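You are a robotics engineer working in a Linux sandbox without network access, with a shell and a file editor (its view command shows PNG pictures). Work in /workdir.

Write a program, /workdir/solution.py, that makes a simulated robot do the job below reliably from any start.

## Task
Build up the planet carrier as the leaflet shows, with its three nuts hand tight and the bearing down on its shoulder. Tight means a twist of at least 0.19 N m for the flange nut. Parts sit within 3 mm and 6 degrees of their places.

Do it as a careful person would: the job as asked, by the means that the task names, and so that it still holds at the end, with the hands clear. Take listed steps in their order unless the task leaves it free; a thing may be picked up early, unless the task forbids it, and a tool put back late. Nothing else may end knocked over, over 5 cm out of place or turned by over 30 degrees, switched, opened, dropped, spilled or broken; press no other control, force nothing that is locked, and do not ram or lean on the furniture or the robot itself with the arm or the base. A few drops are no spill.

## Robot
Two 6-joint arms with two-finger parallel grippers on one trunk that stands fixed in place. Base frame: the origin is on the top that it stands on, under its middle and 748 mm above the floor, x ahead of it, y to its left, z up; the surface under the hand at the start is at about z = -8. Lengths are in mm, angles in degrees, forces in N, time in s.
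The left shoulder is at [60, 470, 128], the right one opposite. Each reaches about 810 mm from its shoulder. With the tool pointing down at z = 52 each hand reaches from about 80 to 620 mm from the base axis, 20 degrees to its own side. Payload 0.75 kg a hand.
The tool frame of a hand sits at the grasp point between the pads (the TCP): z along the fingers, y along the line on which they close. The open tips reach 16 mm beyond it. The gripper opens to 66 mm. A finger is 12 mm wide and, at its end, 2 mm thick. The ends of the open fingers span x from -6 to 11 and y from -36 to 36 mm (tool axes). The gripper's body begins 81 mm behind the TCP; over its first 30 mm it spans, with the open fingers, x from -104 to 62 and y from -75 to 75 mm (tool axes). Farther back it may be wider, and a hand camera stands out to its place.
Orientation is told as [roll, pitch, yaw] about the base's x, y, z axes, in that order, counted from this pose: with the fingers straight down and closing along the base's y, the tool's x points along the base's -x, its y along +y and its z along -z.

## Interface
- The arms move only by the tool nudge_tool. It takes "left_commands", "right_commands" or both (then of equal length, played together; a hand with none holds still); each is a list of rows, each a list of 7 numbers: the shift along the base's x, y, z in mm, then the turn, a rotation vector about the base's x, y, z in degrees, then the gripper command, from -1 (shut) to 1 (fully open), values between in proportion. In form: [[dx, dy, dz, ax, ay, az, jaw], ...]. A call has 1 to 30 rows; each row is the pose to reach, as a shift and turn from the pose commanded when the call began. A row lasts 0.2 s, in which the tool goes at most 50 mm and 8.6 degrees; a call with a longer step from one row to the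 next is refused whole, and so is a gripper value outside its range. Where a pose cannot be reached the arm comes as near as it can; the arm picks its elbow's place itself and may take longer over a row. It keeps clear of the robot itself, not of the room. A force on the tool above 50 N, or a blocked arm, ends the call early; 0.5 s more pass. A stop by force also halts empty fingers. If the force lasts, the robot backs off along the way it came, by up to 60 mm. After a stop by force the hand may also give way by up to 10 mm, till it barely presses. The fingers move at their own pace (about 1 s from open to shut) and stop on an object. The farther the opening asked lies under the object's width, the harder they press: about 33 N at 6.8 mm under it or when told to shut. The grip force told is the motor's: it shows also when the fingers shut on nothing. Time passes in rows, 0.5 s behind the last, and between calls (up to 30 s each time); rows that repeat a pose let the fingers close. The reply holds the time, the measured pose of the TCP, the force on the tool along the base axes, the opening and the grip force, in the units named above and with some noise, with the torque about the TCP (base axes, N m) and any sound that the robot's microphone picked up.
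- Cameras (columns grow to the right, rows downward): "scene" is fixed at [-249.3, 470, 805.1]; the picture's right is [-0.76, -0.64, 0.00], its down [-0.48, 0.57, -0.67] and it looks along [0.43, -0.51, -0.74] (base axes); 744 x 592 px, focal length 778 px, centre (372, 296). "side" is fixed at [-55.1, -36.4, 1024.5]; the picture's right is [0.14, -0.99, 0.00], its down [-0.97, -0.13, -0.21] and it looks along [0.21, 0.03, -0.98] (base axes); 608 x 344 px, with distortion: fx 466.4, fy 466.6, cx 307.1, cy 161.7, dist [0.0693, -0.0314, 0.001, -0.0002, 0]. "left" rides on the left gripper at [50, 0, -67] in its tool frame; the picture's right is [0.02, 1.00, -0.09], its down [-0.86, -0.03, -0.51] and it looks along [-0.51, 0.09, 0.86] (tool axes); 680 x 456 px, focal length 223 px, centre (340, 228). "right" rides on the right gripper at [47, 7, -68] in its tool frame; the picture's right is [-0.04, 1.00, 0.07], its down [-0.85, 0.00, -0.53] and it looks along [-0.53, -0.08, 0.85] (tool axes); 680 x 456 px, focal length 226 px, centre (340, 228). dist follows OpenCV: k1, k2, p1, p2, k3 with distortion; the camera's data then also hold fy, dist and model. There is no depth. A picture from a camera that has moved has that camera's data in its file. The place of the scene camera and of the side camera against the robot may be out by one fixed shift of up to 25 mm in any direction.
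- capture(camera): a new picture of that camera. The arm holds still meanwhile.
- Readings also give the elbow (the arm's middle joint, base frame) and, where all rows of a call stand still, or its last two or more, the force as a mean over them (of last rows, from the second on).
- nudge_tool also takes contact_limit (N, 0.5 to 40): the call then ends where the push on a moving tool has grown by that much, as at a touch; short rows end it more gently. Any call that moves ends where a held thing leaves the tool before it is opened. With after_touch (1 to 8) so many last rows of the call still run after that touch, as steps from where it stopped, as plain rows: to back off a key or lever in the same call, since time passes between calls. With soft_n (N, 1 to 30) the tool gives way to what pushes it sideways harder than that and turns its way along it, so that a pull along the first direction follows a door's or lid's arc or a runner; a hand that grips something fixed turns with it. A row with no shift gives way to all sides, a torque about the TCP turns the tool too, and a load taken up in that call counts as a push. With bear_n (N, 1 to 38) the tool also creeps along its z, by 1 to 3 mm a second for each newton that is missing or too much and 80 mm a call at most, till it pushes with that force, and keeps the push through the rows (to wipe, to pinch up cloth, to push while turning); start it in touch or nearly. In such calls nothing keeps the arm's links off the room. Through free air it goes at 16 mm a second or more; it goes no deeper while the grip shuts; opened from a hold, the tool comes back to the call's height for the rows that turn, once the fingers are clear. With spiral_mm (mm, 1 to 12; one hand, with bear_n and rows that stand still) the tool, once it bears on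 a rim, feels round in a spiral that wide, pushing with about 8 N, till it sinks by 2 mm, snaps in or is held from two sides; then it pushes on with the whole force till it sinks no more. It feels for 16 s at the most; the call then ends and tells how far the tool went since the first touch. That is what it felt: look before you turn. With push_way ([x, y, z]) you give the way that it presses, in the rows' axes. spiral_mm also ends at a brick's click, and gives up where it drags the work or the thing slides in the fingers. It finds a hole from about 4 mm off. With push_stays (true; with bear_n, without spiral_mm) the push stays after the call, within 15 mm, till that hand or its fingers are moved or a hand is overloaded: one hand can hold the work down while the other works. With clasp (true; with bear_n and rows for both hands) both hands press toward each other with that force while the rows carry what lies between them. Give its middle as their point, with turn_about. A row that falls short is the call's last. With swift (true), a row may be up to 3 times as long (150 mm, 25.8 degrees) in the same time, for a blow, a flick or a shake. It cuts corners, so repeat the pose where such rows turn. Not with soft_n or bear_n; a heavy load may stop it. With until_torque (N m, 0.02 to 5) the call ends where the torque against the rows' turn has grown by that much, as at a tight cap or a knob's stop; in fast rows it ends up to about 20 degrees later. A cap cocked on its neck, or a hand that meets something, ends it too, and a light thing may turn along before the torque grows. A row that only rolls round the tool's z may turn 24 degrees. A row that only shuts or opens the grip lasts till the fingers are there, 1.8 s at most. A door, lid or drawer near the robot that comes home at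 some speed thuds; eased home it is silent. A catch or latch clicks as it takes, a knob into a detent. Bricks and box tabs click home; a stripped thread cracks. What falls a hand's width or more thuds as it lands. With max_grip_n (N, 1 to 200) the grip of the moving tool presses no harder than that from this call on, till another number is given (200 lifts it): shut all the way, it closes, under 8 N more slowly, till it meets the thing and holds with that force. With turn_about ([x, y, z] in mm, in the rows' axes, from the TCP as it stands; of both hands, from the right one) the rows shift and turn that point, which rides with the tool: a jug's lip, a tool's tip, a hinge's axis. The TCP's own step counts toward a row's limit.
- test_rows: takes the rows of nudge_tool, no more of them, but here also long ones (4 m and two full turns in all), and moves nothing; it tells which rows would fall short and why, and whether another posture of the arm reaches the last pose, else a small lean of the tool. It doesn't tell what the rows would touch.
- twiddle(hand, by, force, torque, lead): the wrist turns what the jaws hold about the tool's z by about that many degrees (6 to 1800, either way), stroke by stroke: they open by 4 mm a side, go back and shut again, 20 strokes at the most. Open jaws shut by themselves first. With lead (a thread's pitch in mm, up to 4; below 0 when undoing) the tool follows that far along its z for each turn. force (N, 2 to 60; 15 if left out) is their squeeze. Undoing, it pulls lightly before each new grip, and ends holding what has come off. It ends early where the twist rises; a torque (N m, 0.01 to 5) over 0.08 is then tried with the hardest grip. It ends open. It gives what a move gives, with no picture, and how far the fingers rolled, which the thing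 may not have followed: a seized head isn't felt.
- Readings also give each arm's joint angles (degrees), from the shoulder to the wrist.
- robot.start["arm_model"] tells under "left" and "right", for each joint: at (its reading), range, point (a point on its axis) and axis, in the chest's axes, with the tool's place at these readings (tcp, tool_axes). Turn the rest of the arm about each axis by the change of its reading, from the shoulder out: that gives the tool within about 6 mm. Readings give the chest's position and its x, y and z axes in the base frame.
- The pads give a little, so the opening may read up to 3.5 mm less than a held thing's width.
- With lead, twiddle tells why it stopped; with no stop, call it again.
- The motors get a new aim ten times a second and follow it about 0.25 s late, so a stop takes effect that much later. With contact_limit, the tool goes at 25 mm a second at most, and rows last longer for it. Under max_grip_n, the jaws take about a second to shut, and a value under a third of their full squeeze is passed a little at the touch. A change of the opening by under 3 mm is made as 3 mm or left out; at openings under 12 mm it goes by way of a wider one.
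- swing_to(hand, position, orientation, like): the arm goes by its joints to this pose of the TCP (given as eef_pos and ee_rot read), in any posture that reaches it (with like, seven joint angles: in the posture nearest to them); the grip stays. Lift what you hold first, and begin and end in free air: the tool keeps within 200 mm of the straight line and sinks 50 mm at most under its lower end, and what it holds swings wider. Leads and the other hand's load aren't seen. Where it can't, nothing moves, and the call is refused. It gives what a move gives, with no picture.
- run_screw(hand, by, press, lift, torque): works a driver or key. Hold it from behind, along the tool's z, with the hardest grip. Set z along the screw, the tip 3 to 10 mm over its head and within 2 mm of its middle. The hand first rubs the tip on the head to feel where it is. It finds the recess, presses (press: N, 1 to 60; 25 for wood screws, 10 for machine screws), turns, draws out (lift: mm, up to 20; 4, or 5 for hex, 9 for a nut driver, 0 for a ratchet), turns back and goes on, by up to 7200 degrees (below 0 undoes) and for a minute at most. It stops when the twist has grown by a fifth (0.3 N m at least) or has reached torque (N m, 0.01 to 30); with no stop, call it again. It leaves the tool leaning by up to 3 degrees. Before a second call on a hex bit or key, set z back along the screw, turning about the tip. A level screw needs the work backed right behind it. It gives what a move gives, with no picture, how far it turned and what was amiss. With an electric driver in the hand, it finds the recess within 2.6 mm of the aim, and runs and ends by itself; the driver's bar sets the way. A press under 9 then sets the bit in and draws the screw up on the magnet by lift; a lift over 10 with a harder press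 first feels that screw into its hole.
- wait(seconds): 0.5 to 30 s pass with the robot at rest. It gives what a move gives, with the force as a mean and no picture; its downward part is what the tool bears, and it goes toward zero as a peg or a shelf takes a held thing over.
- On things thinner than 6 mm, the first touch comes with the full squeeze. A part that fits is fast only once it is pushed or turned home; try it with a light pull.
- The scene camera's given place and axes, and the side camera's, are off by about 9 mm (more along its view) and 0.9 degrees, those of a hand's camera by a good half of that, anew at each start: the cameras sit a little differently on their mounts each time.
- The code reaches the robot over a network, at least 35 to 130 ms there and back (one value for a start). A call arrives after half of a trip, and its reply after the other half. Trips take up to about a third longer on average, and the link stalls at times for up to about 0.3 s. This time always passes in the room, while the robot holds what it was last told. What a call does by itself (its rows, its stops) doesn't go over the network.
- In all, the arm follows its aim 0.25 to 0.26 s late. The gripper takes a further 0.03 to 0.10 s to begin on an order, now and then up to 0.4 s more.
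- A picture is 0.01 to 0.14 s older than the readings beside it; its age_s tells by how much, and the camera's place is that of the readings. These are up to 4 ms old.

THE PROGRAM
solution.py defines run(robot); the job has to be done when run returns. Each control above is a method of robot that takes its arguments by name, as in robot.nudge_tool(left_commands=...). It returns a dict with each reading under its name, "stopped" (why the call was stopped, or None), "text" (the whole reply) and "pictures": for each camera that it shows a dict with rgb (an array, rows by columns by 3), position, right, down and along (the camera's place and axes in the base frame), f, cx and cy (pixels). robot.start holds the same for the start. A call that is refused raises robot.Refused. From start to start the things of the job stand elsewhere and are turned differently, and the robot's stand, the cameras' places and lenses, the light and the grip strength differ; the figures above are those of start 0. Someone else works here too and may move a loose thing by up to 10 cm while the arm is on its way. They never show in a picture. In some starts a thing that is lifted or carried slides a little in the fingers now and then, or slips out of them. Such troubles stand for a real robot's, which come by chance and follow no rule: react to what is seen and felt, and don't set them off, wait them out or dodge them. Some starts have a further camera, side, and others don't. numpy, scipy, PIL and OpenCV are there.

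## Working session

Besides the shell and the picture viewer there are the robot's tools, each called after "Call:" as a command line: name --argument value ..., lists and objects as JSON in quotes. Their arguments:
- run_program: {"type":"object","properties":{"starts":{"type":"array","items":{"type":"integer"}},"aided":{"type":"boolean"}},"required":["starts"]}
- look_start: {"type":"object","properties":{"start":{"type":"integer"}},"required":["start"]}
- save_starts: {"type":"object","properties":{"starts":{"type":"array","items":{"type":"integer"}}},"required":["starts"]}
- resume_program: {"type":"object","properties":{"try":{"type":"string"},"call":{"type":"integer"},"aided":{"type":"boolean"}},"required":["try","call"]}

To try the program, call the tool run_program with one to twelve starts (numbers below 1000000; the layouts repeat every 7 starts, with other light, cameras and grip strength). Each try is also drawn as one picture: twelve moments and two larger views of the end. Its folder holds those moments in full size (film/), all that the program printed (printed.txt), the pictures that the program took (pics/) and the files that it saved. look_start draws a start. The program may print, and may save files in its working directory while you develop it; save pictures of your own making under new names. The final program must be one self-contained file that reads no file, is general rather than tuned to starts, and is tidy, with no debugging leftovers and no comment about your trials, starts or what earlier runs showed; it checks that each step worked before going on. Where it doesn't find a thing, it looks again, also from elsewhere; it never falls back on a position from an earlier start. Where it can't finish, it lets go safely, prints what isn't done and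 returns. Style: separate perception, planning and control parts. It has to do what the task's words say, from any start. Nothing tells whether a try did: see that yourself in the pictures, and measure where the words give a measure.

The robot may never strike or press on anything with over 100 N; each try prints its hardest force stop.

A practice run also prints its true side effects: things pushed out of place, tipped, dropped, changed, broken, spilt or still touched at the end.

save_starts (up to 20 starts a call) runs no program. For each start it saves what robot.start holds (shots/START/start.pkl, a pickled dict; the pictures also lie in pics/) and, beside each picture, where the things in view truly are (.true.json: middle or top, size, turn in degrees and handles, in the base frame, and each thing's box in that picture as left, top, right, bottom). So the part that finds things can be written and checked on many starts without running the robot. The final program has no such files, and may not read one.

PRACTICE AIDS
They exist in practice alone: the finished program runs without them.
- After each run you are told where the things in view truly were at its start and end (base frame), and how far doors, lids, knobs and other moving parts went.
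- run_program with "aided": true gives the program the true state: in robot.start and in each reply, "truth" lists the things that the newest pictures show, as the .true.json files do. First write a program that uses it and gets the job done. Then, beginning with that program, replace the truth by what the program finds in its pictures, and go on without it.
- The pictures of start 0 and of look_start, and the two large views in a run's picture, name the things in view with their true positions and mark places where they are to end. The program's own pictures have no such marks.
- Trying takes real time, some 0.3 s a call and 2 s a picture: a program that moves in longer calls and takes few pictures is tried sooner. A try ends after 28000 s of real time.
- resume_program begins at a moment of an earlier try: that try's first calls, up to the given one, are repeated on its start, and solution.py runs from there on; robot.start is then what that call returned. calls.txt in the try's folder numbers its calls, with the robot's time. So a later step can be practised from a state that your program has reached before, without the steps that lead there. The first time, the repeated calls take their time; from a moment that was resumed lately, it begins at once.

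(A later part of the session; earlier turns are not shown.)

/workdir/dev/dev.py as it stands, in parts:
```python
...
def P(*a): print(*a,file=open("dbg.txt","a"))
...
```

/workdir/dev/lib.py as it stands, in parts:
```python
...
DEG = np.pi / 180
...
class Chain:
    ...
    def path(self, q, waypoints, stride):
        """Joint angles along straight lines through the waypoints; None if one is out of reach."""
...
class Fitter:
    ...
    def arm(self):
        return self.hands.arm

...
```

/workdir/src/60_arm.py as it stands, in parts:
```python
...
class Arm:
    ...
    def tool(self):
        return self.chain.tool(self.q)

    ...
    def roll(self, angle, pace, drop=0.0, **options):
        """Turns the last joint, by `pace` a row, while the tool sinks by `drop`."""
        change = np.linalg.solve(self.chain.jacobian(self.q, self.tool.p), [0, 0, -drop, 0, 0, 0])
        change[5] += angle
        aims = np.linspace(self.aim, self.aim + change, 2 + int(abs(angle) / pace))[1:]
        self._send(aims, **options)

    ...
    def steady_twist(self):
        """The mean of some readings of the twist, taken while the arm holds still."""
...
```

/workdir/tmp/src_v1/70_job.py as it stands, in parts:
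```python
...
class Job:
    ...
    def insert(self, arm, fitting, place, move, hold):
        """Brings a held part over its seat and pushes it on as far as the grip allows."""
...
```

```bash
cd /workdir && cat tmp/src_ctx9a/60_arm.py; cat tmp/t56.py; cat dev/off.py; cat dev/rim.py; cat dev/build.sh
```

```text
# ==================================================================================================
# Control: one arm
# ==================================================================================================

class Arm:
    """Moves one arm.  Its joints are soft and stick, so it is steered by what they read."""

    STIFFNESS = np.repeat([200e3, 30e3], 3)  # N mm per radian

    def __init__(self, robot, hand):
        self.robot, self.hand = robot, hand
        self.chain = Chain(robot.start["arm_model"][hand], robot.start["chest position"])
        self._read(robot.start)
        self.aim, self.aim_is_sure = self.q.copy(), False
        self.unloaded, self.lead = 0.0, np.zeros(6)
        self.idle_torques = [0.05]
        self.asked_opening = WIDE_OPEN
        self.chain.told_mount = self.told.inverse() @ read_camera(robot.start["pictures"][hand])

    def _read(self, reply):
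        self.told = read_tool(reply, self.hand)
        angles = np.radians(reply[self.hand + "_joint angles"])[MOVING_JOINTS]
        self.q = self.chain.joints_of(self.told, angles)
        self.opening = reply[self.hand + "_opening"]
        self.squeeze = reply[self.hand + "_grasp_force"]
        self.lift = reply[self.hand + "_ft_force"][2]
        self.torque = reply[self.hand + "_torque"][2]
        fell_short = self.hand + " hand out of reach" in reply["text"]
        self.stopped = reply["stopped"] or (fell_short and "fell short of a pose")

    @property
    def tool(self):
        return self.chain.tool(self.q)

    @property
    def twist(self):
        """The torque against a clockwise turn, less the wrist's own friction."""
        return self.torque - np.median(self.idle_torques)

    @property
    def clockwise(self):
        """The way that the last joint goes to turn the tool clockwise, as seen from above."""
        return -int(np.sign(self.chain.jacobian(self.q, self.tool.p)[5, 5]))

    def look(self):
        picture = self.robot.capture(camera=self.hand)["pictures"][self.hand]
        told = read_camera(picture) @ self.chain.told_mount.inverse()
        self.q = self.chain.joints_of(told, self.q)
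        return View(picture, self.chain, self.q, self.opening)

    def _send(self, aims, **options):
        """One call that leads the arm through the given joint aims."""
        start, rows = self.chain.told_tool(self.aim), [np.zeros(7)]
        for aim in aims:
            step = start.step_to(self.chain.told_tool(aim))
            turn = step[3:] / DEG
            if np.linalg.norm(turn - rows[-1][3:6]) > 180:
                turn -= 360 * unit(turn)
            rows.append(np.r_[step[:3], turn, 2 * self.asked_opening / WIDE_OPEN - 1])
        options[self.hand + "_commands"] = np.round(rows[1:], 4).tolist()
        try:
            self._read(self.robot.nudge_tool(**options))
        except self.robot.Refused as refusal:
            raise Failure("a move was refused: %s" % refusal) from None
        self.aim = (self.q if self.stopped else aims[-1]).copy()
        if self.stopped:
            P('STOP', self.stopped)  #dev
            self.aim_is_sure = False
            if "until_torque" not in options:
                raise Failure("the arm %s" % self.stopped)

    def confirm_aim(self):
        """Rows count from the robot's own aim, which drifts and is reset by stops; this sets it."""
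        tool = self.chain.told_tool(self.aim)
        try:
            self._read(self.robot.swing_to(hand=self.hand, position=tool.p.tolist(),
                                           orientation=told_angles(tool),
                                           like=np.insert(self.aim / DEG, 2, 0).tolist()))
        except self.robot.Refused:
            P('SWING REFUSED')  #dev
            return
        self.aim_is_sure = not self.stopped
        if self.stopped:
            self.aim = self.q.copy()

    def follow(self, path):
        """Moves through joint angles, and ends within some mm of the last."""
        for chunk in np.array_split(path + path[-1:], 1 + len(path) // 22):
            self._send(chunk)

    def glide(self, *waypoints, stride=33.0):
        path = self.chain.path(self.aim, waypoints, stride)
        if path is None:
            raise NoWay("a pose is out of reach")
        self.follow(path)

    def rise(self, height):
        self.glide(self.chain.tool(self.aim).shifted(UP * height), stride=10.0)

    def _ease_to(self, aim, rows):
        rows = max(rows, 1 + int(np.abs(aim - self.aim).sum() / (8 * DEG)))
        self._send(np.linspace(self.aim, aim, rows + 1)[1:])

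    def miss(self, goal, tip):
        """Where a point of the tool is, counted from where it is at the goal."""
        return self.tool.apply(tip) - goal.apply(tip)

    def _step(self, goal, tip, drop, firmly):
        """Sinks by `drop` and steers `tip` toward the plumb line through its goal.

        The wrist sticks least, so it does the fine steering.
        """
        wanted = self.chain.solve(goal.shifted(UP * self.miss(goal, tip)[2]), self.q)
        if wanted is None:
            raise NoWay("a pose is out of reach")
        miss, jacobian = wanted - self.q, self.chain.jacobian(self.q, self.tool.apply(tip))
        change = miss * np.r_[[0.6 if firmly else 0.15] * 3, 0, 0, 0.6]
        sideways = (jacobian @ (0.7 * miss - 0.5 * change))[:2]
        change[3:5] = np.linalg.solve(jacobian[:2, 3:5], sideways)
        change += np.linalg.solve(jacobian, [0, 0, -drop, 0, 0, 0])
        self._ease_to(self.aim + change, 2)

    def descend(self, goal, tip, tolerance, force=9.0):
        """Sinks along the plumb line to the goal, ever slower; False if it meets something."""
        unloaded, lead = self.lift, self.aim - self.q
        for _ in range(40):
            miss = self.miss(goal, tip)
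            height, off = miss[2], np.hypot(*miss[:2])
            if -2.0 < height < 1.0 and off < tolerance:
                return True
            if self.lift - unloaded > force:
                return False
            if height < 1.0:
                tolerance += 0.08
            drop = np.clip(height / 3, 1.5, 12) if height >= 1.0 else 0.6 * height
            self._step(goal, tip, drop, height > 10 or off > 2.5)
        self.aim, self.aim_is_sure = self.q + lead, False  # the robot has held its aim back
        return False

    def _give(self, force, tip):
        """How far the joints' aims must lead for the tip to press down with a force."""
        return -force * self.chain.jacobian(self.q, self.tool.apply(tip))[2] / self.STIFFNESS

    def tare(self):
        """Notes, in free air, what the arm reads and how its aim leads when it bears nothing."""
        self.unloaded, self.lead = self.lift, self.aim - self.q

    def press(self, tip, depth, force):
        """Pushes straight down till the tip has sunk by `depth` or stands still under `force`."""
        start, sunk, push = self.tool, 0.0, np.clip(self.lift - self.unloaded - 3, 0, force)
        for _ in range(40):
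            ahead = min(2.5 if sunk < 3 else 5.0, depth + 1.5 - sunk)
            aim = self.chain.solve(start.shifted(-UP * (sunk + ahead)), self.q)
            if aim is None:
                break
            self._ease_to(aim + self.lead + self._give(push, tip), 2)
            before, sunk, load = sunk, -self.miss(start, tip)[2], self.lift - self.unloaded
            P('  press', self.miss(start, tip).round(1), round(push, 1), self.lift, self.opening)  #dev
            if sunk > depth or (load > force and sunk < before + 0.5):
                break
            if sunk < before + 0.6 * ahead:
                more = np.clip(0.6 * (force + 1.5 - load), -3, 2 + push / 2)
                push = min(push + more, 1.3 * force)
            else:
                push = max(push - 1.0, 0.0)
        return sunk

    def relax(self):
        """Takes the load off after pressing."""
        self._ease_to(self.q + self.lead, 4)

    def roll(self, angle, pace, drop=0.0, rest=0, **options):
        """Turns the last joint, by `pace` a row, while the tool sinks; then rests for some rows."""
        change = np.linalg.solve(self.chain.jacobian(self.q, self.tool.p), [0, 0, -drop, 0, 0, 0])
        change[5] += angle
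        aims = np.linspace(self.aim, self.aim + change, 2 + int(abs(angle) / pace))[1:]
        self._send(np.vstack([aims] + [aims[-1]] * rest), **options)

    def roll_back(self, angle):
        """Turns the empty hand anticlockwise, and notes what torque that takes."""
        self.roll(-self.clockwise * angle, 22 * DEG)
        self.idle_torques.append(abs(self.torque))

    def set_opening(self, opening):
        self.asked_opening = min(opening, WIDE_OPEN)
        for _ in range(4):
            self._send([self.aim] * 3)
            if abs(self.opening - self.asked_opening) < 3 or (not opening and self.squeeze > 15):
                return


# ==================================================================================================
# Control: taking, carrying and putting down
# ==================================================================================================

class Hands:
    """Works with one arm at a time, while the other one waits at its home or holds the work."""

    def __init__(self, arms, scene, planner):
        self.arms, self.scene, self.planner = arms, scene, planner
        self.arm = None
        self.helper = None  # the other arm, while it holds the work down
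        self.load = None  # the part that is held, posed in tool axes
        self.taken_at = None

    def draw_back(self):
        for arm in self.arms:
            arm.glide(*way_home(arm.chain, arm.chain.tool(arm.aim)))
            arm.confirm_aim()
        self.arm = None

    def park(self):
        if self.arm:
            self.travel(self.arm.chain, home(self.arm.chain))
            self.arm = None

    def travel(self, chain, goal, opening=None):
        """Takes an arm to a pose in free air; its fingers go to `opening` once they have risen."""
        if self.arm and self.arm.chain is not chain:
            self.park()
        arm = self.arm = next(arm for arm in self.arms if arm.chain is chain)
        opening = opening or arm.asked_opening
        path = self.planner.route(chain, arm.aim, goal, max(opening, arm.opening), self.load,
                                  20.0 if self.load else 33.0)
        if opening != arm.asked_opening:
            rising = sum(apart(chain.tool(q).p, chain.tool(arm.aim).p) < 1 for q in path[:5])
            if 0 < rising < len(path):
                arm.follow(path[:rising])
                path = path[rising:]
        arm.asked_opening = opening
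        arm.follow(path)
        if not arm.aim_is_sure:
            arm.confirm_aim()
        return arm

    @property
    def held(self):
        """The load, posed in base axes."""
        return self.load.at(self.arm.tool @ self.load.pose)

    def holds(self, width):
        return 0.3 * width < self.arm.opening < width + 1.0

    def take(self, move):
        part = move.part
        with self.planner.trying(part.pose @ move.grip):
            self._grip(part, move)
        self.scene.follow(part, self.arm.look(), trust=2.0)
        self.scene.parts.remove(part)
        self.load, self.taken_at = part.at(self.arm.tool.inverse() @ part.pose), self.arm.tool

    def _grip(self, part, move):
        """Comes down on a part, watching it all the way, and shuts the fingers on it."""
        over_top = part.skin[:, 2].max() - (part.pose @ move.grip).apply(PAD)[2] + 12

        def grip(rise=0.0):
            return (part.pose @ move.grip).shifted(UP * rise)

        arm = self.travel(move.chain, grip(over_top + 22), move.opening)
        P('TAKE', arm.robot.n, arm.hand, part.shape.name, part.pose.p, (arm.q / DEG).round())  #dev
        self._confirm(part, 4.0)
        if arm.descend(grip(over_top), PAD, 2.0):
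            self._confirm(part, 1.5 if part.is_upright else 3.0)
            arm.tare()
            if not arm.descend(grip(), PAD, 0.8):
                arm.relax()
        if arm.miss(grip(), PAD)[2] > 3.5:
            self._give_up_on(part, "the fingers met something beside the %s")
        arm.set_opening(0.0)
        P('shut', arm.miss(grip(), PAD), arm.opening - move.width)  #dev
        if not self.holds(move.width):
            self._give_up_on(part, "the fingers missed the %s")

    def _confirm(self, part, leeway):
        moved = self.scene.follow(part, self.arm.look(), trust=2.0)
        if moved is None:
            self._give_up_on(part, "the %s is gone")
        if moved > leeway:
            raise Failure("the %s has moved" % part.shape.name)

    def _give_up_on(self, part, reason):
        """Forgets where a part was thought to be, so that it is looked for anew."""
        self.scene.parts.remove(part)
        raise Failure(reason % part.shape.name)

    def check_load(self):
        """Looks how the load sits in the fingers now; returns that view."""
        view = self.arm.look()
        load = measure_hold(self.load, view) if self.holds(self.load.width) else None
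        if load is None:
            raise Failure("the %s has slipped" % self.load.shape.name)
        self.load = load
        return view

    def put_down(self, release):
        """Lowers the load until it touches, with the tool at about the given pose, and lets go."""
        arm = self.travel(self.arm.chain, release.shifted(UP * HOVER))
        P('PUT', arm.robot.n, release.p, (arm.q / DEG).round()); draw(arm.look(), [self.load.at(arm.tool @ self.load.pose)], 'put')  #dev
        arm.descend(release.shifted(UP * 16), PAD, 4.0)
        arm.tare()
        arm.press(PAD, arm.miss(release, PAD)[2] + 6, 4.0)
        arm.relax()
        self.scene.lost_at = arm.tool.apply(PAD)
        self.let_go()

    def let_go(self):
        self.load = None
        self.arm.set_opening(opening_for(self.arm.opening + 2))

    def hold_down(self, chain, above):
        """From a pose just above the work, an arm presses on it until `get_free` is called."""
        arm = self.travel(chain, above.shifted(UP * 20), SLIGHTLY_OPEN)
        arm.confirm_aim()
        arm.descend(above, PAD, 3.0)
        arm.tare()
        P('HOLD', arm.robot.n, arm.miss(above, PAD))  #dev
        arm.press(PAD, 16.0, 9.0)
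        self.arm, self.helper = None, arm

    def get_free(self):
        """Puts back what is still held, opens the hand and takes the other one off the work."""
        arm = self.arm
        if arm:
            self.scene.lost_at = arm.tool.apply(PAD)
        if arm and not arm.asked_opening:
            arm.set_opening(0.0)
            if self.load and arm.opening > 6:
                self.put_down(self.taken_at)
            else:
                self.let_go()
        if self.helper:
            self.park()
            self.arm, self.helper = self.helper, None
            self.arm.relax()
            self.arm.rise(25.0)
            self.park()


import sys; sys.path.insert(0,'dev')
from off import *
def test(run,ids,nm):
    L,ch,S,mk=load(run); S.parts=S.parts[:1]
    for f in LEAFLET[:nm]: S.note_mounted(f)
    V=[mk(i) for i in ids]; f=LEAFLET[nm]
    S.follow(S.carrier,V[0],[S.seated(f)],2.0); S.follow(S.carrier,V[0],[S.seated(f)],2.0)
    seated=S.seated(f); way=S.way(f)
    p0=align(seated,V,S.parts,np.outer(np.arange(-2,way+4,.5),UP),all_turns(f.shape))
    out=[]
    for sl,bl in (((.15,.2),None),((1.,4),None),((1.5,6),(4,3,3,2,2,1.5,1,1))):
        p=fit(p0,V,S.parts,np.r_[sl[0],sl[0],3,sl[1]*DEG,sl[1]*DEG,.1],**({'blurs':bl} if bl else {}))
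        out.append('%.2f t%.1f a%d off%.1f pr%.1f'%(agreement(p,V,S.parts),p.pose.tilt/DEG,azimuth(p.pose.R[:,2])/DEG,apart(p.pose.p,seated.pose.p),p.pose.p[2]-seated.pose.p[2]))
    print(run,ids,' | '.join(out),'toolyaw',round(V[0].tool.yaw/DEG))
    return L,mk
L,mk=test('032_start65',[753],6); test('032_start65',[756],6)
ids=[i for i in mk.all if 756<i<780][:6]; test('032_start65',ids[:3],6); test('032_start65',ids[3:],6)
test('027_start52',[459],4); test('029_start63',[314],1); test('029_start63',[317],1)
"""offline helpers: load(run) -> L, chains, scene, mk(i) view of call i"""
import sys,pickle,time; sys.path.insert(0,'/workdir/dev')
from lib import *
from mont import mont
np.set_printoptions(precision=2,suppress=True,linewidth=220)
SH={s.name:s for s in list(KIT)+[CARRIER]}
import glob,json
def load(run,state=None):
    L=pickle.load(open(f'/workdir/runs/{run}/log.pkl','rb')); st=L[0][2]
    A,table,scale,parts,model=pickle.load(open(f'/workdir/runs/{state or run}/state.pkl','rb'))[:5]
    ch={h:Chain(model[h],st['chest position']) for h in HANDS}; S=Scene(ch.values())
    for h,a in zip(HANDS,A): ch[h].errors=a[0]; ch[h].told_mount=Pose(a[1],a[2])
    S.table,S.scale=table,scale; S.parts=[Part(SH[n],Pose(R,p),scale) for n,R,p in parts]
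    files=sorted((f for f in glob.glob(f'/workdir/runs/{run}/pics/*.png') if not f.split('/')[-1].startswith('000_')),key=lambda f:int(f.split('/')[-1].split('_')[0]))
    def qof(i,h):
        rd=next(d for _,_,d in L[i::-1] if 'left_eef_pos' in d)
        return ch[h].joints_of(read_tool(rd,h),np.radians(rd[h+'_joint angles'])[MOVING_JOINTS]),rd
    def mk(i):
        h=L[i][1]['camera']; q,rd=qof(i,h)
        pic=dict(L[i][2]['pictures'][h])
        if 'rgb' not in pic: pic['rgb']=cv2.imread(files[mk.all.index(i)])[...,::-1]
        v=View(pic,ch[h],q,rd[h+'_opening']); v.rgb=np.asarray(pic['rgb']); v.n=i; v.hand=h
        return v
    mk.q=qof; mk.all=[i for i,l in enumerate(L) if l[0]=='capture' and l[1]['camera'] in HANDS]
    return L,ch,S,mk
def draw(view,parts,k=2,others=None,crop=None):
    im=cv2.resize(np.ascontiguousarray(view.rgb[...,::-1]),None,fx=k,fy=k,interpolation=cv2.INTER_CUBIC)
    for p in parts:
        pts,_=view.edges_of(p,parts if others is None else others)
        if len(pts):
            for u in (view.project(pts)+.5)*k-.5: cv2.circle(im,tuple(int(v) for v in np.round(u*8)),8,(0,255,0),-1,cv2.LINE_AA,3)
    if crop is not None:
        c,w=crop; u=(view.project(np.array(c))+.5)*k
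        im=cv2.getRectSubPix(im,(w,w),(float(int(u[0]))+.5,float(int(u[1]))+.5))
    return im
def moves(L,ch,h,aim,qof):
    """per nudge of hand h: i, aim, q, tau (Nm)"""
    c=ch[h]; T=c.told_tool(aim); out=[]; e=c.errors
    for i,(n,k,d) in enumerate(L):
        if n=='nudge_tool' and h+'_commands' in k:
            r=np.array(k[h+'_commands'][-1]); T=T.stepped(np.r_[r[:3],r[3:6]*DEG]); q=qof(i,h)[0]
            c.errors=e*0; a=c.solve(T,q); J=c.jacobian(q,c.tool(q).p); c.errors=e
            tau=-J.T@np.r_[np.array(d[h+'_ft_force'])/1000,d[h+'_torque']]
            out.append((i,a,q,tau,J))
    return out

NAMES={'planet carrier':CARRIER,'carrier cover':COVER,'blue-sealed bearing':BEARING,'planet gear':GEAR,'flanged bush':BUSH,'flange nut':NUT,'planet pin':PIN}
def shot(k):
    st=pickle.load(open(f'/workdir/shots/{k}/start.pkl','rb')); T={}
    for f in glob.glob(f'/workdir/shots/{k}/pics/*.true.json'):
        d=json.load(open(f))
        for e in d.get('things',d): T[tuple(e['centre'])]=e
    ch={h:Chain(st['arm_model'][h],st['chest position']) for h in HANDS}
    for h in HANDS: ch[h].told_mount=read_tool(st,h).inverse()@read_camera(st['pictures'][h])
    S=Scene(ch.values()); c=[e for e in T.values() if e['name']=='planet carrier'][0]
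    S.scale=c['size'][0]/132.7; S.table=c['foot_top_z'][0]
    for n,sh in NAMES.items():
        S.parts+=[Part(sh,Pose.upright((*e['centre'][:2],S.table),(e['yaw']+90)*DEG),S.scale) for e in T.values() if e['name'].split()[-1]==n.split()[-1]]
    return st,ch,S,T

def scans(run):
    L,ch,S,mk=load(run); SC=pickle.load(open(f'/workdir/runs/{run}/scans.pkl','rb'))
    def setup(j):
        name,ids,tiles,least,parts,mounted,res=SC[j]
        S.parts=[Part(SH[n],Pose(R,p),S.scale) for n,R,p in parts]
        S.mounted=[]
        for f in LEAFLET[:len(mounted)]: S.note_mounted(f)
        T={}
        for i in ids:
            for e in L[i][2].get('truth') or []:
                if e['name'].split()[-1]==name: T[tuple(e['centre'])]=e
        return SH[name],[mk(i) for i in ids],np.array(tiles),least,list(T.values()),[Part(SH[name],Pose(*r),S.scale) for r in res]
    return L,ch,S,mk,SC,setup
# dev only: lands parts on the rim and pushes
_po=Fitter._push_on
RIM=dict(rng=None,done=set())
def po(s,entry,past):
    global LIGHT_TOUCH
    if RIM['rng'] is None: RIM['rng']=np.random.default_rng(int(abs(s.scene.scale)*1e7)%100000)
    i=LEAFLET.index(s.fitting)
    if i in RIM['done']: return _po(s,entry,past)
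    RIM['done'].add(i); r=RIM['rng']
    d=r.uniform(1.4,2.6); a=r.uniform(-0.9,0.9)+np.pi*r.integers(2)
    off=entry.R@heading(a)*d*(1,1,0)
    depth=_po(s,entry.shifted(off),past)
    T=[e for e in (s.arm.robot.truth or []) if e['name'].split()[-1]==s.shape.name]
    e=min(T,key=lambda e:np.linalg.norm(np.subtract(e['centre'],s.hands.held.middle))) if T else {}
    P('RIM',s.arm.robot.n,s.shape.name,round(d,1),round(a/DEG),'depth',round(depth,1),'tilt',e.get('tilt'))
    return depth
Fitter._push_on=po
#!/bin/bash
# build.sh            -> release build (no #dev lines) ; build.sh dev/dev.py dev/job.py -> dev build
cd /workdir
cat src/*.py | grep -v '#dev$' > dev/lib.py
if [ $# = 0 ]; then cp dev/lib.py solution.py; else cat src/*.py "$@" > solution.py; fi
python3 -B dev/names.py
```

```bash
cd /workdir && cp tmp/src_ctx9a/60_arm.py src/60_arm.py && python3 - <<'E'
import sys; sys.path.insert(0,'dev'); from ed import F
f=F('70')
f("0.1, 0.21, 0.27  # N m","0.1, 0.205, 0.29  # N m")
f("""            arm.roll(arm.clockwise * 2.5 * DEG, 3 * DEG)
            P('   first', round(arm.twist, 2))  #dev
            twist = max(twist, arm.steady_twist())
            P(' tighten', round(arm.q[5] / DEG, 1), arm.tool.p.round(1), arm.lift, round(twist, 3), 0, arm.opening)  #dev
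""","""            arm.roll(arm.clockwise * 2.5 * DEG, 3 * DEG, rest=2)
            twist = max(twist, arm.twist)
            P(' tighten', round(arm.q[5] / DEG, 1), arm.tool.p.round(1), arm.lift, round(arm.twist, 2), 0, arm.opening)  #dev
""")
E
diff -r tmp/src_ctx9a src | head -50; cat src/30_vision.py; sed -n 1,277p src/10_shapes.py
```

```text
diff -r tmp/src_ctx9a/40_scene.py src/40_scene.py
118c118,119
<         self.lost_at = None
---
>         self.lost_at = None  # where a part last left the hand
>         self.first_yaw = None  # the carrier's turn before the work began
diff -r tmp/src_ctx9a/70_job.py src/70_job.py
22a23
>         scene.first_yaw = scene.carrier.pose.yaw
137a139,140
>         if self.shape is BEARING and not again:
>             self._turn_back()
409a413,429
> 
>     def _turn_back(self):
>         """Takes the bearing's seat and undoes what the carrier has turned along with the nuts."""
>         angle = wrap(self.scene.first_yaw - self.scene.carrier.pose.yaw, CARRIER.period)
>         if abs(angle) < 15 * DEG:
>             return
>         P('TURN BACK', self.arm.robot.n, angle / DEG); print('turn back', round(angle / DEG))  #dev
>         self._stand_over(self.seated)
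>         arm = self.arm
>         self._watch_carrier(arm.look(), self.seated, 1.0)
>         grip = pinching(self.seated.point(BEARING.pinch), arm.tool.yaw + np.pi, 0.0, PAD_ON_AXIS)
>         if arm.descend(grip, PAD_ON_AXIS, 0.9):
>             arm.set_opening(0.0)
>             arm.roll(-arm.clockwise * angle, 3 * DEG)
>             self.hands.let_go()
>         arm.rise(30.0)
>         self._watch_carrier(arm.look(), self.seated, 1.0)
# ==================================================================================================
# Perception: edges in the hands' pictures
# ==================================================================================================

OPPONENT_COLOURS = np.float32([[0.33, 0.34, 0.33], [1, -1, 0], [0.5, 0.5, -1]])
FAINT_EDGE = 0.04
STEP = np.float32(1 / 4096)  # of images that are kept as 16-bit integers


def sample(image, pixels):
    """The image at an array of pixel positions."""
    grid = pixels.reshape(len(pixels), -1, 2).astype(np.float32)
    values = cv2.remap(image, grid[..., 0], grid[..., 1], cv2.INTER_LINEAR,
                       borderMode=cv2.BORDER_REPLICATE)
    return values.reshape(pixels.shape[:-1] + image.shape[2:])


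def edge_field(image):
    """Each pixel's edge direction as a vector at the doubled angle, of length 1 where clear."""
    gx, gy = cv2.Sobel(image, cv2.CV_32F, 1, 0) / 8, cv2.Sobel(image, cv2.CV_32F, 0, 1) / 8
    xx, yy, xy = (np.einsum("ijk,ijk->ij", a, b) for a, b in ((gx, gx), (gy, gy), (gx, gy)))
    return np.dstack([xx - yy, 2 * xy]) / (xx + yy + (0.75 * FAINT_EDGE) ** 2)[..., None]


def doubled(normals):
    x, y = normals[..., 0], normals[..., 1]
    return np.stack([x * x - y * y, 2 * x * y], axis=-1)


class View:
    """A picture from a hand's camera, with the joint angles at which it was taken."""

    def __init__(self, picture, chain, q, opening):
        self.chain, self.q, self.opening = chain, q, opening
        self.focal = picture["f"]
        self.centre = np.array([picture["cx"], picture["cy"]]) - 0.5
        smooth = cv2.GaussianBlur(np.asarray(picture["rgb"], np.float32), (0, 0), 0.6)
        image = cv2.transform(np.log(smooth + 20), OPPONENT_COLOURS)
        self.tool, self.camera = chain.tool(q), chain.camera(q)
        covered = np.zeros(image.shape[:2], np.uint8)
        for finger in fingers(opening):
            corners = np.clip(self.project(finger, chain.mount()), -20000, 20000)
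            cv2.fillPoly(covered, [np.round(corners).astype(np.int32)], 1)
        covered[[0, -1]] = covered[:, [0, -1]] = 1
        self.free = 1 - cv2.dilate(covered, np.ones((7, 7), np.uint8))
        field = cv2.GaussianBlur(edge_field(image), (0, 0), 1) * self.free[..., None]
        self.image, self.field = np.int16(image / STEP), np.int16(field / STEP)

    def project(self, points, camera=None):
        seen = (camera or self.camera).inverse().apply(points)
        return self.centre + self.focal * seen[..., :2] / np.maximum(seen[..., 2:], 0.1)

    def normals(self, points, tangents, camera=None):
        along = self.project(points + 0.1 * tangents, camera) - self.project(points, camera)
        return unit(np.c_[-along[:, 1], along[:, 0]] + 1e-12)

    def gradient(self, points, normals, camera=None):
        """Pixels that each edge point moves along its normal per mm of shift."""
        camera = camera or self.camera
        seen = camera.inverse().apply(points)
        depthwise = -(normals * seen[:, :2]).sum(axis=1) / seen[:, 2]
        return (self.focal / seen[:, 2:] * np.c_[normals, depthwise]) @ camera.R.T

    def faces(self, part):
        """Whether the part lies in the picture and steeply enough below the camera."""
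        pixel = self.project(part.pose.p)
        inside = (np.abs(pixel - self.centre) < self.centre + part.radius).all()
        return inside and unit(self.camera.p - part.pose.p)[2] > 0.6

    def edges_of(self, part, others=()):
        """The part's edge points that this view shows, and their normals in the picture."""
        eye = self.camera.p
        points, tangents = part.shape.outline(part.local(eye))
        points, tangents = part.point(points), tangents @ part.pose.R.T
        pixels = self.project(points)
        shown = (sample(self.free, pixels) > 0) & ~part.hides(points, eye, -0.05)
        for other in others:
            if other is not part and apart(other.pose.p, part.pose.p) < 160:
                shown &= ~other.hides(points, eye, 1.0)
        if not part.is_upright:  # rims that are seen edge-on fall together and count only once
            _, singles = np.unique(pixels[shown] // 3 @ (1, 1000), return_index=True)
            shown = np.flatnonzero(shown)[singles]
        return points[shown], self.normals(points[shown], tangents[shown])

    def without(self, parts):
        """This view, blind to the edges that the given parts account for."""
        view = copy.copy(self)
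        view.free = self.free.copy()
        for part in filter(self.faces, parts):
            points, normals = self.edges_of(part, parts)
            along = 2.5 * normals[:, ::-1] * (-1, 1)
            strokes = self.project(points)[:, None] + np.stack([along, -along], axis=1)
            cv2.polylines(view.free, list(np.round(strokes).astype(np.int32)), False, 0, 3)
        view.field = self.field * view.free[..., None]
        return view

    def glimpse(self, points, shifts):
        """The edge field at the points, for each of the shifts."""
        seen = (np.float32(self.camera.inverse().apply(points)).T[:, None]
                + np.float32(shifts @ self.camera.R).T[..., None])
        zoom = np.float32(self.focal) / np.maximum(seen[2], 1)
        x, y = np.float32(self.centre)[:, None, None] + seen[:2] * zoom
        return cv2.remap(self.field, x, y, cv2.INTER_LINEAR) * STEP

    def _profiles(self, pixels, normals, reach):
        steps = np.arange(-reach - 0.5, reach + 0.51, 0.5)
        line = pixels[:, None] + normals[:, None] * steps[:, None]
        aside = 0.6 * np.c_[-normals[:, 1], normals[:, 0]][:, None]
        one, two = sample(self.image, line + aside) * STEP, sample(self.image, line - aside) * STEP
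        mean = (one + two) / 2
        across = np.linalg.norm(mean[:, 2:] - mean[:, :-2], axis=2)
        return steps[1:-1], across, np.linalg.norm(one - two, axis=2)[:, 1:-1] / 1.2

    def nearest_edges(self, pixels, normals, spread):
        """How far along each normal the picture has an edge, and how much that counts."""
        steps, across, along = self._profiles(pixels, normals, np.ceil(2 * spread + 1))
        clear = np.maximum(across - along, 0)[:, 1:-1]
        clear *= (across[:, 1:-1] >= across[:, 2:]) & (across[:, 1:-1] > across[:, :-2])
        best = (clear * np.exp(-0.5 * (steps[1:-1] / (1.5 * spread)) ** 2)).argmax(axis=1)
        rows = np.arange(len(best))
        before, peak, after = (across[rows, best + i] for i in range(3))
        between = np.clip((after - before) / np.maximum(2 * peak - before - after, 1e-6), -1, 1)
        offset, strength = steps[best + 1] + 0.25 * between, clear[rows, best] ** 2
        return offset, strength / (strength + FAINT_EDGE ** 2) / (1 + (offset / spread) ** 2)

    def evidence(self, part, others=()):
        """For each shown edge point: 1 if the picture has that edge, about 0 if not."""
        points, normals = self.edges_of(part, others)
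        if len(points) < 8:
            return np.zeros(0)
        _, across, along = self._profiles(self.project(points), normals, 0.5)
        return ((across ** 2 - along ** 2) / (across ** 2 + along ** 2 + FAINT_EDGE ** 2)).mean(1)

    def match(self, part, others, spread):
        """Edge points, their gradients, the offsets to the picture's edges and the weights."""
        points, normals = self.edges_of(part, others)
        if len(points) < 8:
            return None
        offset, weight = self.nearest_edges(self.project(points), normals, spread)
        crowding = np.minimum(1, 130 / np.linalg.norm(points - self.camera.p, axis=1))
        return points, self.gradient(points, normals), offset, weight * crowding

    def from_above(self, corner, size, z, pitch):
        """The edge field on the level plane z, with `pitch` mm a pixel, and where it is valid."""
        lens = np.array([[self.focal, 0, self.centre[0]], [0, self.focal, self.centre[1]], UP])
        origin = np.r_[corner, z] - self.camera.p
        warp = lens @ self.camera.R.T @ np.column_stack([(pitch, 0, 0), (0, pitch, 0), origin])
        flags = cv2.INTER_LINEAR | cv2.WARP_INVERSE_MAP
        plane = cv2.warpPerspective(self.image, warp, size, flags=flags) * STEP
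        x, y = origin[0] + pitch * np.arange(size[0]), origin[1] + pitch * np.arange(size[1])
        steep = np.add.outer(y * y, x * x) < (1.2 * origin[2]) ** 2
        valid = np.float32(cv2.warpPerspective(self.free, warp, size, flags=flags) * steep)
        return edge_field(plane) * valid[..., None], valid


# ==================================================================================================
# Perception: finding and measuring parts
# ==================================================================================================

ON_TABLE = np.array([30.0, 30.0, 0.3, 0.1 * DEG, 0.1 * DEG, 1.0])


def agreement(part, views, others=(), doubt=4):
    """How well the pictures bear out a part at its pose: about 0.6 if it is there, 0 if not.

    `doubt` is a number of edge points that count against it from the outset.
    """
    values = np.concatenate([view.evidence(part, others) for view in views] + [[]])
    return values.sum() / (len(values) + doubt)


def echoes(part, views, others, shifts, doubt=4):
    """Like `agreement`, but coarser and quick, for each of the shifts."""
    scores, count = np.zeros(len(shifts)), doubt
    for view in views:
        points, normals = view.edges_of(part, others)
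        if len(points) >= 8:
            field = view.glimpse(points, shifts).reshape(len(shifts), -1)
            scores += field @ np.float32(doubled(normals)).ravel()
            count += len(points)
    return scores / count


def align(part, views, others, shifts, turns=(0.0,), pivot=np.zeros(3)):
    """The part under that one of the shifts and turns about a pivot of its own which fits best."""
    poses = [part.pose @ Pose.upright(pivot, turn) @ Pose.upright(-pivot) for turn in turns]
    scores = np.array([echoes(part.at(pose), views, others, shifts) for pose in poses])
    i, j = best_index(scores - 1e-4 * np.linalg.norm(shifts, axis=1))
    return part.at(poses[i].shifted(shifts[j]))


def level_shifts(reach, pitch=1.0):
    steps = np.arange(-reach, reach + pitch / 2, pitch)
    return box_points(steps, steps, [0])


def all_turns(shape):
    if shape.period is None:
        return (0.0,)
    return np.arange(-shape.period / 2, shape.period / 2, max(1.1 / shape.radius, 2.5 * DEG))


def all_tilts(shape):
    """Turns that tip a shape every way that it may lie, and whether it needs a prop for that."""
    step = np.clip(4.5 / np.hypot(shape.radius, shape.height / 2) / DEG, 5, 15)
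    propped = [tilt for tilt in np.arange(0, max(shape.rests.values()), step)
               if min(abs(tilt - rest) for rest in shape.rests) > step / 2]
    for tilt in list(shape.rests) + propped:
        count = 1 + int(360 * np.sin(tilt * DEG) / step)
        for way in np.arange(count) * 2 * np.pi / count:
            yield rotation(heading(way) * tilt * DEG), tilt in propped


def fit(part, views, others=(), spread=ON_TABLE, expected=None, axes=np.eye(3),
        blurs=(2.0, 1.5, 1.0, 1.0)):
    """The part moved onto the pictures' edges, within `spread` (along `axes`) of `expected`."""
    expected = expected or part.pose
    basis = np.kron(np.eye(2), axes)
    prior = basis @ np.diag(np.asarray(spread) ** -2.0) @ basis.T
    for blur in blurs:
        normal, right = prior.copy(), prior @ part.pose.step_to(expected)
        for view in views:
            matched = view.match(part, others, blur)
            if matched:
                points, gradient, offset, weight = matched
                rows = np.c_[gradient, np.cross(points - part.pose.p, gradient)]
                normal += rows.T @ (rows * weight[:, None])
                right += rows.T @ (offset * weight)
        part = part.at(part.pose.stepped(np.linalg.solve(normal, right)))
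    return part


def locate(part, views, others=(), reach=4.0):
    """A part, measured anew near where it was, and how well the pictures bear it out."""
    others = [other for other in others if other is not part]
    turns = all_turns(part.shape) if part.is_upright else (0.0,)
    part = fit(align(part, views, others, level_shifts(reach), turns), views, others)
    return part, agreement(part, views, others)


def ring_response(view, shape, scale, table, corner, size, pitch):
    """For each place on the table: the weighted sum of how well the shape's marks show there."""
    response, shown = 0.0, 0.0
    total = sum(abs(weight) for _, _, weight in shape.marks)
    for height in {mark[1] for mark in shape.marks}:
        field, valid = view.from_above(corner, size, table + height * scale, pitch)
        marks = [(r * scale / pitch, w / total) for r, z, w in shape.marks if z == height]
        steps = np.arange(-int(max(marks)[0]) - 3, int(max(marks)[0]) + 4)
        offsets = np.stack(np.meshgrid(steps, steps), axis=-1) + 1e-9
        radii = np.linalg.norm(offsets, axis=2)
        bands = [np.exp(-0.5 * ((radii - r) / 0.7) ** 2) for r, _ in marks]
        bands = np.float32(sum(w * band / band.sum() for band, (_, w) in zip(bands, marks)))
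        kernel = np.float32(doubled(unit(offsets))) * bands[..., None]
        response += sum(cv2.filter2D(field[..., i], -1, kernel[..., i]) for i in (0, 1))
        shown += cv2.filter2D(valid, -1, np.abs(bands))
    return cv2.dilate(response, np.ones((3, 3), np.uint8)), shown


def spot(shape, views, scale, table, area, count, pitch=1.0):
    """The `count` places in an area (x, y, x, y) where the shape most seems to stand."""
    margin = shape.radius * scale + 4
    corner = np.subtract(area[:2], margin)
    size = tuple(int(n) for n in (np.add(area[2:], margin) - corner) / pitch)
    response, shown = 0.0, 0.0
    for view in views:
        one, seen = ring_response(view, shape, scale, table, corner, size, pitch)
        response, shown = response + one, shown + seen
    score = cv2.GaussianBlur(response / (shown + 0.4), (0, 0), 0.8)
    rows, columns = np.nonzero((score >= cv2.dilate(score, np.ones((11, 11), np.uint8)))
                               & (score > 0.05))
    best = np.argsort(-score[rows, columns])[:count]
    return [Part(shape, Pose.upright(np.r_[corner + pitch * np.array([x, y]), table]), scale)
            for x, y in zip(columns[best], rows[best])]


# ==================================================================================================
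# Shapes of the parts and of the gripper
# ==================================================================================================

PLATE_TOP = 13.1
POST_TOP = 38.6
STUD_TOP = 60.8
FLANGE_TOP = 2.5
COVER_TOP = 5.0
SHOULDER_TOP = 20.3
TEETH = 23


def ring(radius, z, count, centre=(0.0, 0.0)):
    """Points and tangents of a level circle."""
    angle = (np.arange(count) + 0.5) * 2 * np.pi / count
    outward = np.c_[np.cos(angle), np.sin(angle), np.zeros(count)]
    return np.r_[centre, z] + radius * outward, np.cross(UP, outward)


def polygon(radii, degrees, z, fractions):
    """Points and tangents of a level polygon whose corners are given in polar form."""
    corners = np.c_[radii * np.cos(degrees * DEG), radii * np.sin(degrees * DEG), z + 0 * degrees]
    sides = np.roll(corners, -1, axis=0) - corners
    return (np.vstack([corners + sides * f for f in fractions]),
            np.vstack([unit(sides)] * len(fractions)))


def teeth(z):
    degrees = np.add.outer(np.arange(TEETH) * 360 / TEETH, [-4.8, -3.9, -1.6, 1.6, 3.9, 4.8])
    return polygon(np.tile([20.6, 23.0, 25.0, 25.0, 23.0, 20.6], TEETH), degrees.ravel(), z, [0.5])


def ridges(radius, count, heights):
    """Points and tangents of upright edges that stand evenly around the axis."""
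    points = [radius * heading(2 * np.pi * i / count) + UP * z
              for i in range(count) for z in heights]
    return np.array(points), np.tile(UP, (len(points), 1))


def three(radius, degrees):
    return [tuple(radius * heading((degrees + 120 * i) * DEG)[:2]) for i in range(3)]


PIN_PLACES = three(41.35, 0)
STUD_PLACES = three(52.37, 60)


class Shape:
    """A kind of part at nominal size, with its origin in the middle of its foot.

    rims:      its sharp edges, as points with tangents
    underside: further edges that show only from the side or from below
    solids:    upright cylinders (x, y, radius, bottom, top) that make up its body
    bore:      the radius of the hole along its axis
    marks:     rings (radius, height, weight) by which it is spotted; a negative weight means teeth
    pinches:   widths and heights at which the pads can take it; the first serves for mounting
    rests:     each tilt in degrees at which it can rest, and up to which tilt it falls into that
    period:    the turn after which it looks the same, None if it is round
    """

    def __init__(self, name, rims, solids, marks, pinches, rests, underside=(), bore=0.0,
                 period=None, smooth=True):
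        self.name, self.rims, self.underside, self.marks = name, rims, underside, marks
        self.pinches, self.rests, self.bore, self.period = pinches, rests, bore, period
        self.width, self.pinch = pinches[0][0], UP * pinches[0][1]
        self.solids = np.array(solids, float)
        self.walls = [s for s in self.solids if smooth and s[4] - s[3] > 14]
        self.radius = self.solids[:, 2].max()
        self.height = self.solids[:, 4].max()
        self.skin = np.vstack([
            ring(r, z, 2 + int(r * 1.2), (x, y))[0] for x, y, radius, bottom, top in self.solids
            for r in np.linspace(bore, radius, 2 + int((radius - bore) / 6))
            for z in np.linspace(bottom, top, 2 + int((top - bottom) / 5) * (r == radius))])

    def settling(self, tilt):
        """The tilt at which the part comes to rest if let go at this one, and how far it falls."""
        if max(self.rests.values()) == 90:
            tilt = min(tilt, 180 - tilt)
        rest = next((rest for rest, limit in self.rests.items() if tilt <= limit), 180)
        return rest, abs(tilt - rest)

    def spun(self):
        """This shape with its edges strewn around the axis, so that its turn doesn't matter."""
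        def strewn(curve):
            turns = np.array([rotation(UP * 2.4 * i) for i in range(len(curve[0]))])
            return tuple(np.einsum("ijk,ik->ij", turns, vectors) for vectors in curve)

        spun = copy.copy(self)
        spun.rims, spun.underside = list(map(strewn, self.rims)), list(map(strewn, self.underside))
        return spun

    def joined(self, other, place):
        """This shape with another one mounted on it; edges that turn with that one are left out."""
        whole = copy.copy(self)
        if other.period in (None, self.period):
            whole.rims = self.rims + [(points + place, tangents) for points, tangents in other.rims]
        whole.solids = np.vstack([self.solids, other.solids + np.r_[place[:2], 0, [place[2]] * 2]])
        whole.height = whole.solids[:, 4].max()
        whole.bore = self.bore if np.any(place[:2]) else 0.0
        return whole

    def outline(self, eye):
        """Points and tangents of the rims and of the walls' silhouettes as seen from `eye`."""
        sideways = unit(eye)[2] < 0.55
        curves, count = (self.rims + list(self.underside), 16) if sideways else (list(self.rims), 8)
        for x, y, radius, bottom, top in self.walls:
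            toward = eye[:2] - (x, y)
            if np.hypot(*toward) < 1.5 * radius:
                continue
            levels = np.outer(bottom + (top - bottom) * np.linspace(0.1, 0.9, count), UP)
            for side in (1, -1):
                angle = azimuth(toward) + side * np.arccos(radius / np.hypot(*toward))
                foot = (x, y, 0) + radius * heading(angle)
                curves.append((foot + levels, np.tile(UP, (count, 1))))
        return np.vstack([c[0] for c in curves]), np.vstack([c[1] for c in curves])

    def hides(self, points, eye, margin):
        """Which points lie behind or inside the body, grown by `margin`, as seen from `eye`."""
        x, y, radius, bottom, top = self.solids.T
        ray = eye - points
        rise = np.where(np.abs(ray[:, 2:]) < 1e-6, 1e-6, ray[:, 2:])
        low = np.clip((bottom - margin - points[:, 2:]) / rise, 0, 1)
        high = np.clip((top + margin - points[:, 2:]) / rise, 0, 1)
        first, last = np.minimum(low, high), np.maximum(low, high)
        dx, dy = x - points[:, :1], y - points[:, 1:2]
        run = ray[:, :1] ** 2 + ray[:, 1:2] ** 2 + 1e-9
        nearest = np.clip((dx * ray[:, :1] + dy * ray[:, 1:2]) / run, first, last)
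        miss = np.hypot(dx - nearest * ray[:, :1], dy - nearest * ray[:, 1:2])
        return ((last > first) & (miss < radius + margin)).any(axis=1)


CARRIER = Shape(
    "carrier",
    rims=[ring(66, PLATE_TOP, 120), ring(66, 0, 120), ring(12.45, PLATE_TOP, 32)]
    + [ring(8.62, PLATE_TOP, 24, c) for c in PIN_PLACES]
    + [ring(r, z, n, c) for c in STUD_PLACES
       for r, z, n in ((9.96, PLATE_TOP, 24), (9.96, POST_TOP, 24), (4.22, STUD_TOP, 16))],
    solids=[(0, 0, 66, 0, PLATE_TOP)]
    + [(*c, 9.96, PLATE_TOP, POST_TOP) for c in STUD_PLACES]
    + [(*c, 5.15, POST_TOP, STUD_TOP) for c in STUD_PLACES],
    marks=[(66, PLATE_TOP, 2), (12.45, PLATE_TOP, 1)],
    pinches=[(132, 7)], rests={0: 0}, bore=12.45, period=120 * DEG)
COVER = Shape(
    "cover",
    rims=[ring(65.18, COVER_TOP, 120), ring(65.18, 0, 120), ring(15.85, COVER_TOP, 36),
          ring(15.85, SHOULDER_TOP, 36), ring(12.6, 37.3, 36)]
    + [ring(8.39, COVER_TOP, 24, c) for c in PIN_PLACES]
    + [ring(5.39, COVER_TOP, 20, c) for c in STUD_PLACES],
    solids=[(0, 0, 65.18, 0, COVER_TOP), (0, 0, 15.85, COVER_TOP, SHOULDER_TOP),
            (0, 0, 12.4, SHOULDER_TOP, 37.3)],
    marks=[(65.18, COVER_TOP, 2), (12.4, 37.3, 1)],
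    pinches=[(25, 30)], rests={0: 50}, period=120 * DEG)
PIN = Shape(
    "pin",
    rims=[ring(7.95, 41.6, 24), ring(6.85, 43, 24), ring(7.95, 1.2, 24)],
    underside=[ring(6.85, 0, 24)],
    solids=[(0, 0, 7.95, 0, 41.6), (0, 0, 6.85, 41.6, 43)],
    marks=[(7.5, 42.2, 1)],
    pinches=[(16, 28), (16, 35), (16, 15), (16, 8)], rests={0: 10, 90: 90})
BUSH = Shape(
    "bush",
    rims=[ring(10.9, 24, 32), ring(8.1, 24, 24), ring(16, FLANGE_TOP, 40)],
    underside=[ring(16, 0, 40), ring(8.6, 0, 24)],
    solids=[(0, 0, 16, 0, FLANGE_TOP), (0, 0, 10.9, FLANGE_TOP, 24)],
    marks=[(10.6, 24, 1), (7.8, 24, 1), (16.1, FLANGE_TOP, 1)],
    pinches=[(21.5, 12), (21.5, 18), (32, 5)], rests={0: 42, 104: 128, 180: 180}, bore=8.1)
GEAR = Shape(
    "gear",
    rims=[ring(11.7, 22.3, 48), teeth(22.3)],
    underside=[ring(11.7, 0, 48), teeth(0), ridges(25, TEETH, (3, 7, 11, 15, 19))],
    solids=[(0, 0, 25, 0, 22.3)],
    marks=[(11.3, 22, 1), (22.6, 22, -1)],
    pinches=[(50, 11), (50, 18)], rests={0: 50, 90: 90}, bore=11.2, period=2 * np.pi / TEETH,
    smooth=False)
BEARING = Shape(
    "bearing",
    rims=[ring(r, 11.75, 40) for r in (23.37, 19.98, 16.09, 12.46)] + [ring(23.37, 0, 40)],
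    underside=[ring(r, 0, 40) for r in (19.98, 16.09, 12.46)],
    solids=[(0, 0, 23.37, 0, 11.75)],
    marks=[(r, 11.75, 1) for r in (23.37, 19.98, 16.09, 12.46)],
    pinches=[(47, 8)], rests={0: 55, 90: 90}, bore=12.46)
NUT = Shape(
    "nut",
    rims=[ring(5, 13, 20), ring(11, 1.5, 32),
          polygon(10.1, np.arange(6) * 60, 13, [0.2, 0.4, 0.6, 0.8])],
    underside=[ring(11, 0, 32), ring(5.3, 0, 20), ridges(10.1, 6, (3, 5, 7, 9, 11))],
    solids=[(0, 0, 11, 0, 1.5), (0, 0, 10.1, 1.5, 13)],
    marks=[(4.9, 13, 1), (9.3, 13, 1), (11, 1.5, 0.5)],
    pinches=[(17, 9), (21.5, 8)], rests={0: 45, 101: 116, 180: 180}, bore=4.9, period=60 * DEG)

KIT = {COVER: 1, BEARING: 1, GEAR: 3, BUSH: 3, NUT: 3, PIN: 3}


class Fitting(NamedTuple):
    """How one part is mounted, at nominal size."""
    shape: Shape
    place: tuple  # where on the carrier it goes
    entry: float  # height of the part's foot when it meets its counterpart
    seat: float  # height of its foot when it is home
    face: tuple  # the opening and the height at which fingertips can press it home


LEAFLET = [*(Fitting(PIN, place, 14, 2, (0, 43)) for place in PIN_PLACES),
           *(Fitting(BUSH, place, 45, 14, (26, 3)) for place in PIN_PLACES),
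           *(Fitting(GEAR, place, 39, 17, (32, 22)) for place in PIN_PLACES),
           Fitting(COVER, (0, 0), 61, 40, (28, 22)),
           *(Fitting(NUT, place, 61, 46.3, (19, 1.5)) for place in STUD_PLACES),
           Fitting(BEARING, (0, 0), 79, 62, (30, 12))]

# Columns (x, y, radius, top) around the mast between the arms, and around an arm's shoulder.
MAST = np.array([(0, 0, 56, 62), (0, 0, 52, 86), (0, 0, 40, 135), (-15, 0, 34, 175),
                 (-34, 0, 34, 220), (-58, 0, 36, 275), (-85, 0, 38, 340)], float)
SHOULDER = np.array([(0, 0, 110, 25), (0, 0, 65, 150), (0, 0, 58, 260)], float)

# One finger's silhouette in the hand's own camera, in tool axes, y counted from its pad.
FINGER = np.array([(22, 70, -52), (18, 50, -30), (14, 27, -21), (13.9, 11.59, -10),
                   (8.89, 0.37, 15.1), (8.89, 0, 15.1), (-1.26, 0, 15.1), (-21.35, 5.62, -40),
                   (-43.3, 11.75, -100), (-43.3, 150, -100), (22, 150, -52)], float)
FINGER_EDGES = ((3, 4, 14), (5, 6, 5), (6, 7, 20))


def fingers(opening):
    return [(FINGER + (0, opening / 2, 0)) * (1, side, 1) for side in (1, -1)]


class Part:
    """One part: its shape, its pose and the kit's size against the nominal one."""

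    def __init__(self, shape, pose, scale):
        self.shape, self.pose, self.scale = shape, pose, scale

    def at(self, pose):
        return Part(self.shape, pose, self.scale)

    def local(self, points):
        return self.pose.inverse().apply(points) / self.scale

    def point(self, local):
        return self.pose.apply(np.multiply(local, self.scale))

    def hides(self, points, eye, margin):
        return self.shape.hides(self.local(points), self.local(eye), margin)

    def columns(self):
        """Upright columns (x, y, radius, top) that hold its solids."""
        x, y, radius, bottom, top = self.shape.solids.T
        columns = np.vstack([np.insert(self.point(np.c_[x, y, z]), 2, radius * self.scale, axis=1)
                             for z in np.linspace(top, bottom, 1 if self.is_upright else 4)])
        columns[:, 3] += columns[:, 2] * np.sin(self.pose.tilt)
        return columns

    @property
    def skin(self):
        return self.point(self.shape.skin)

    @property
    def middle(self):
        return self.point(UP * self.shape.height / 2)

    @property
    def is_upright(self):
        return self.pose.tilt < 3 * DEG

    @property
    def radius(self):
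        return self.shape.radius * self.scale

    @property
    def height(self):
        return self.shape.height * self.scale

    @property
    def width(self):
        return self.shape.width * self.scale
```

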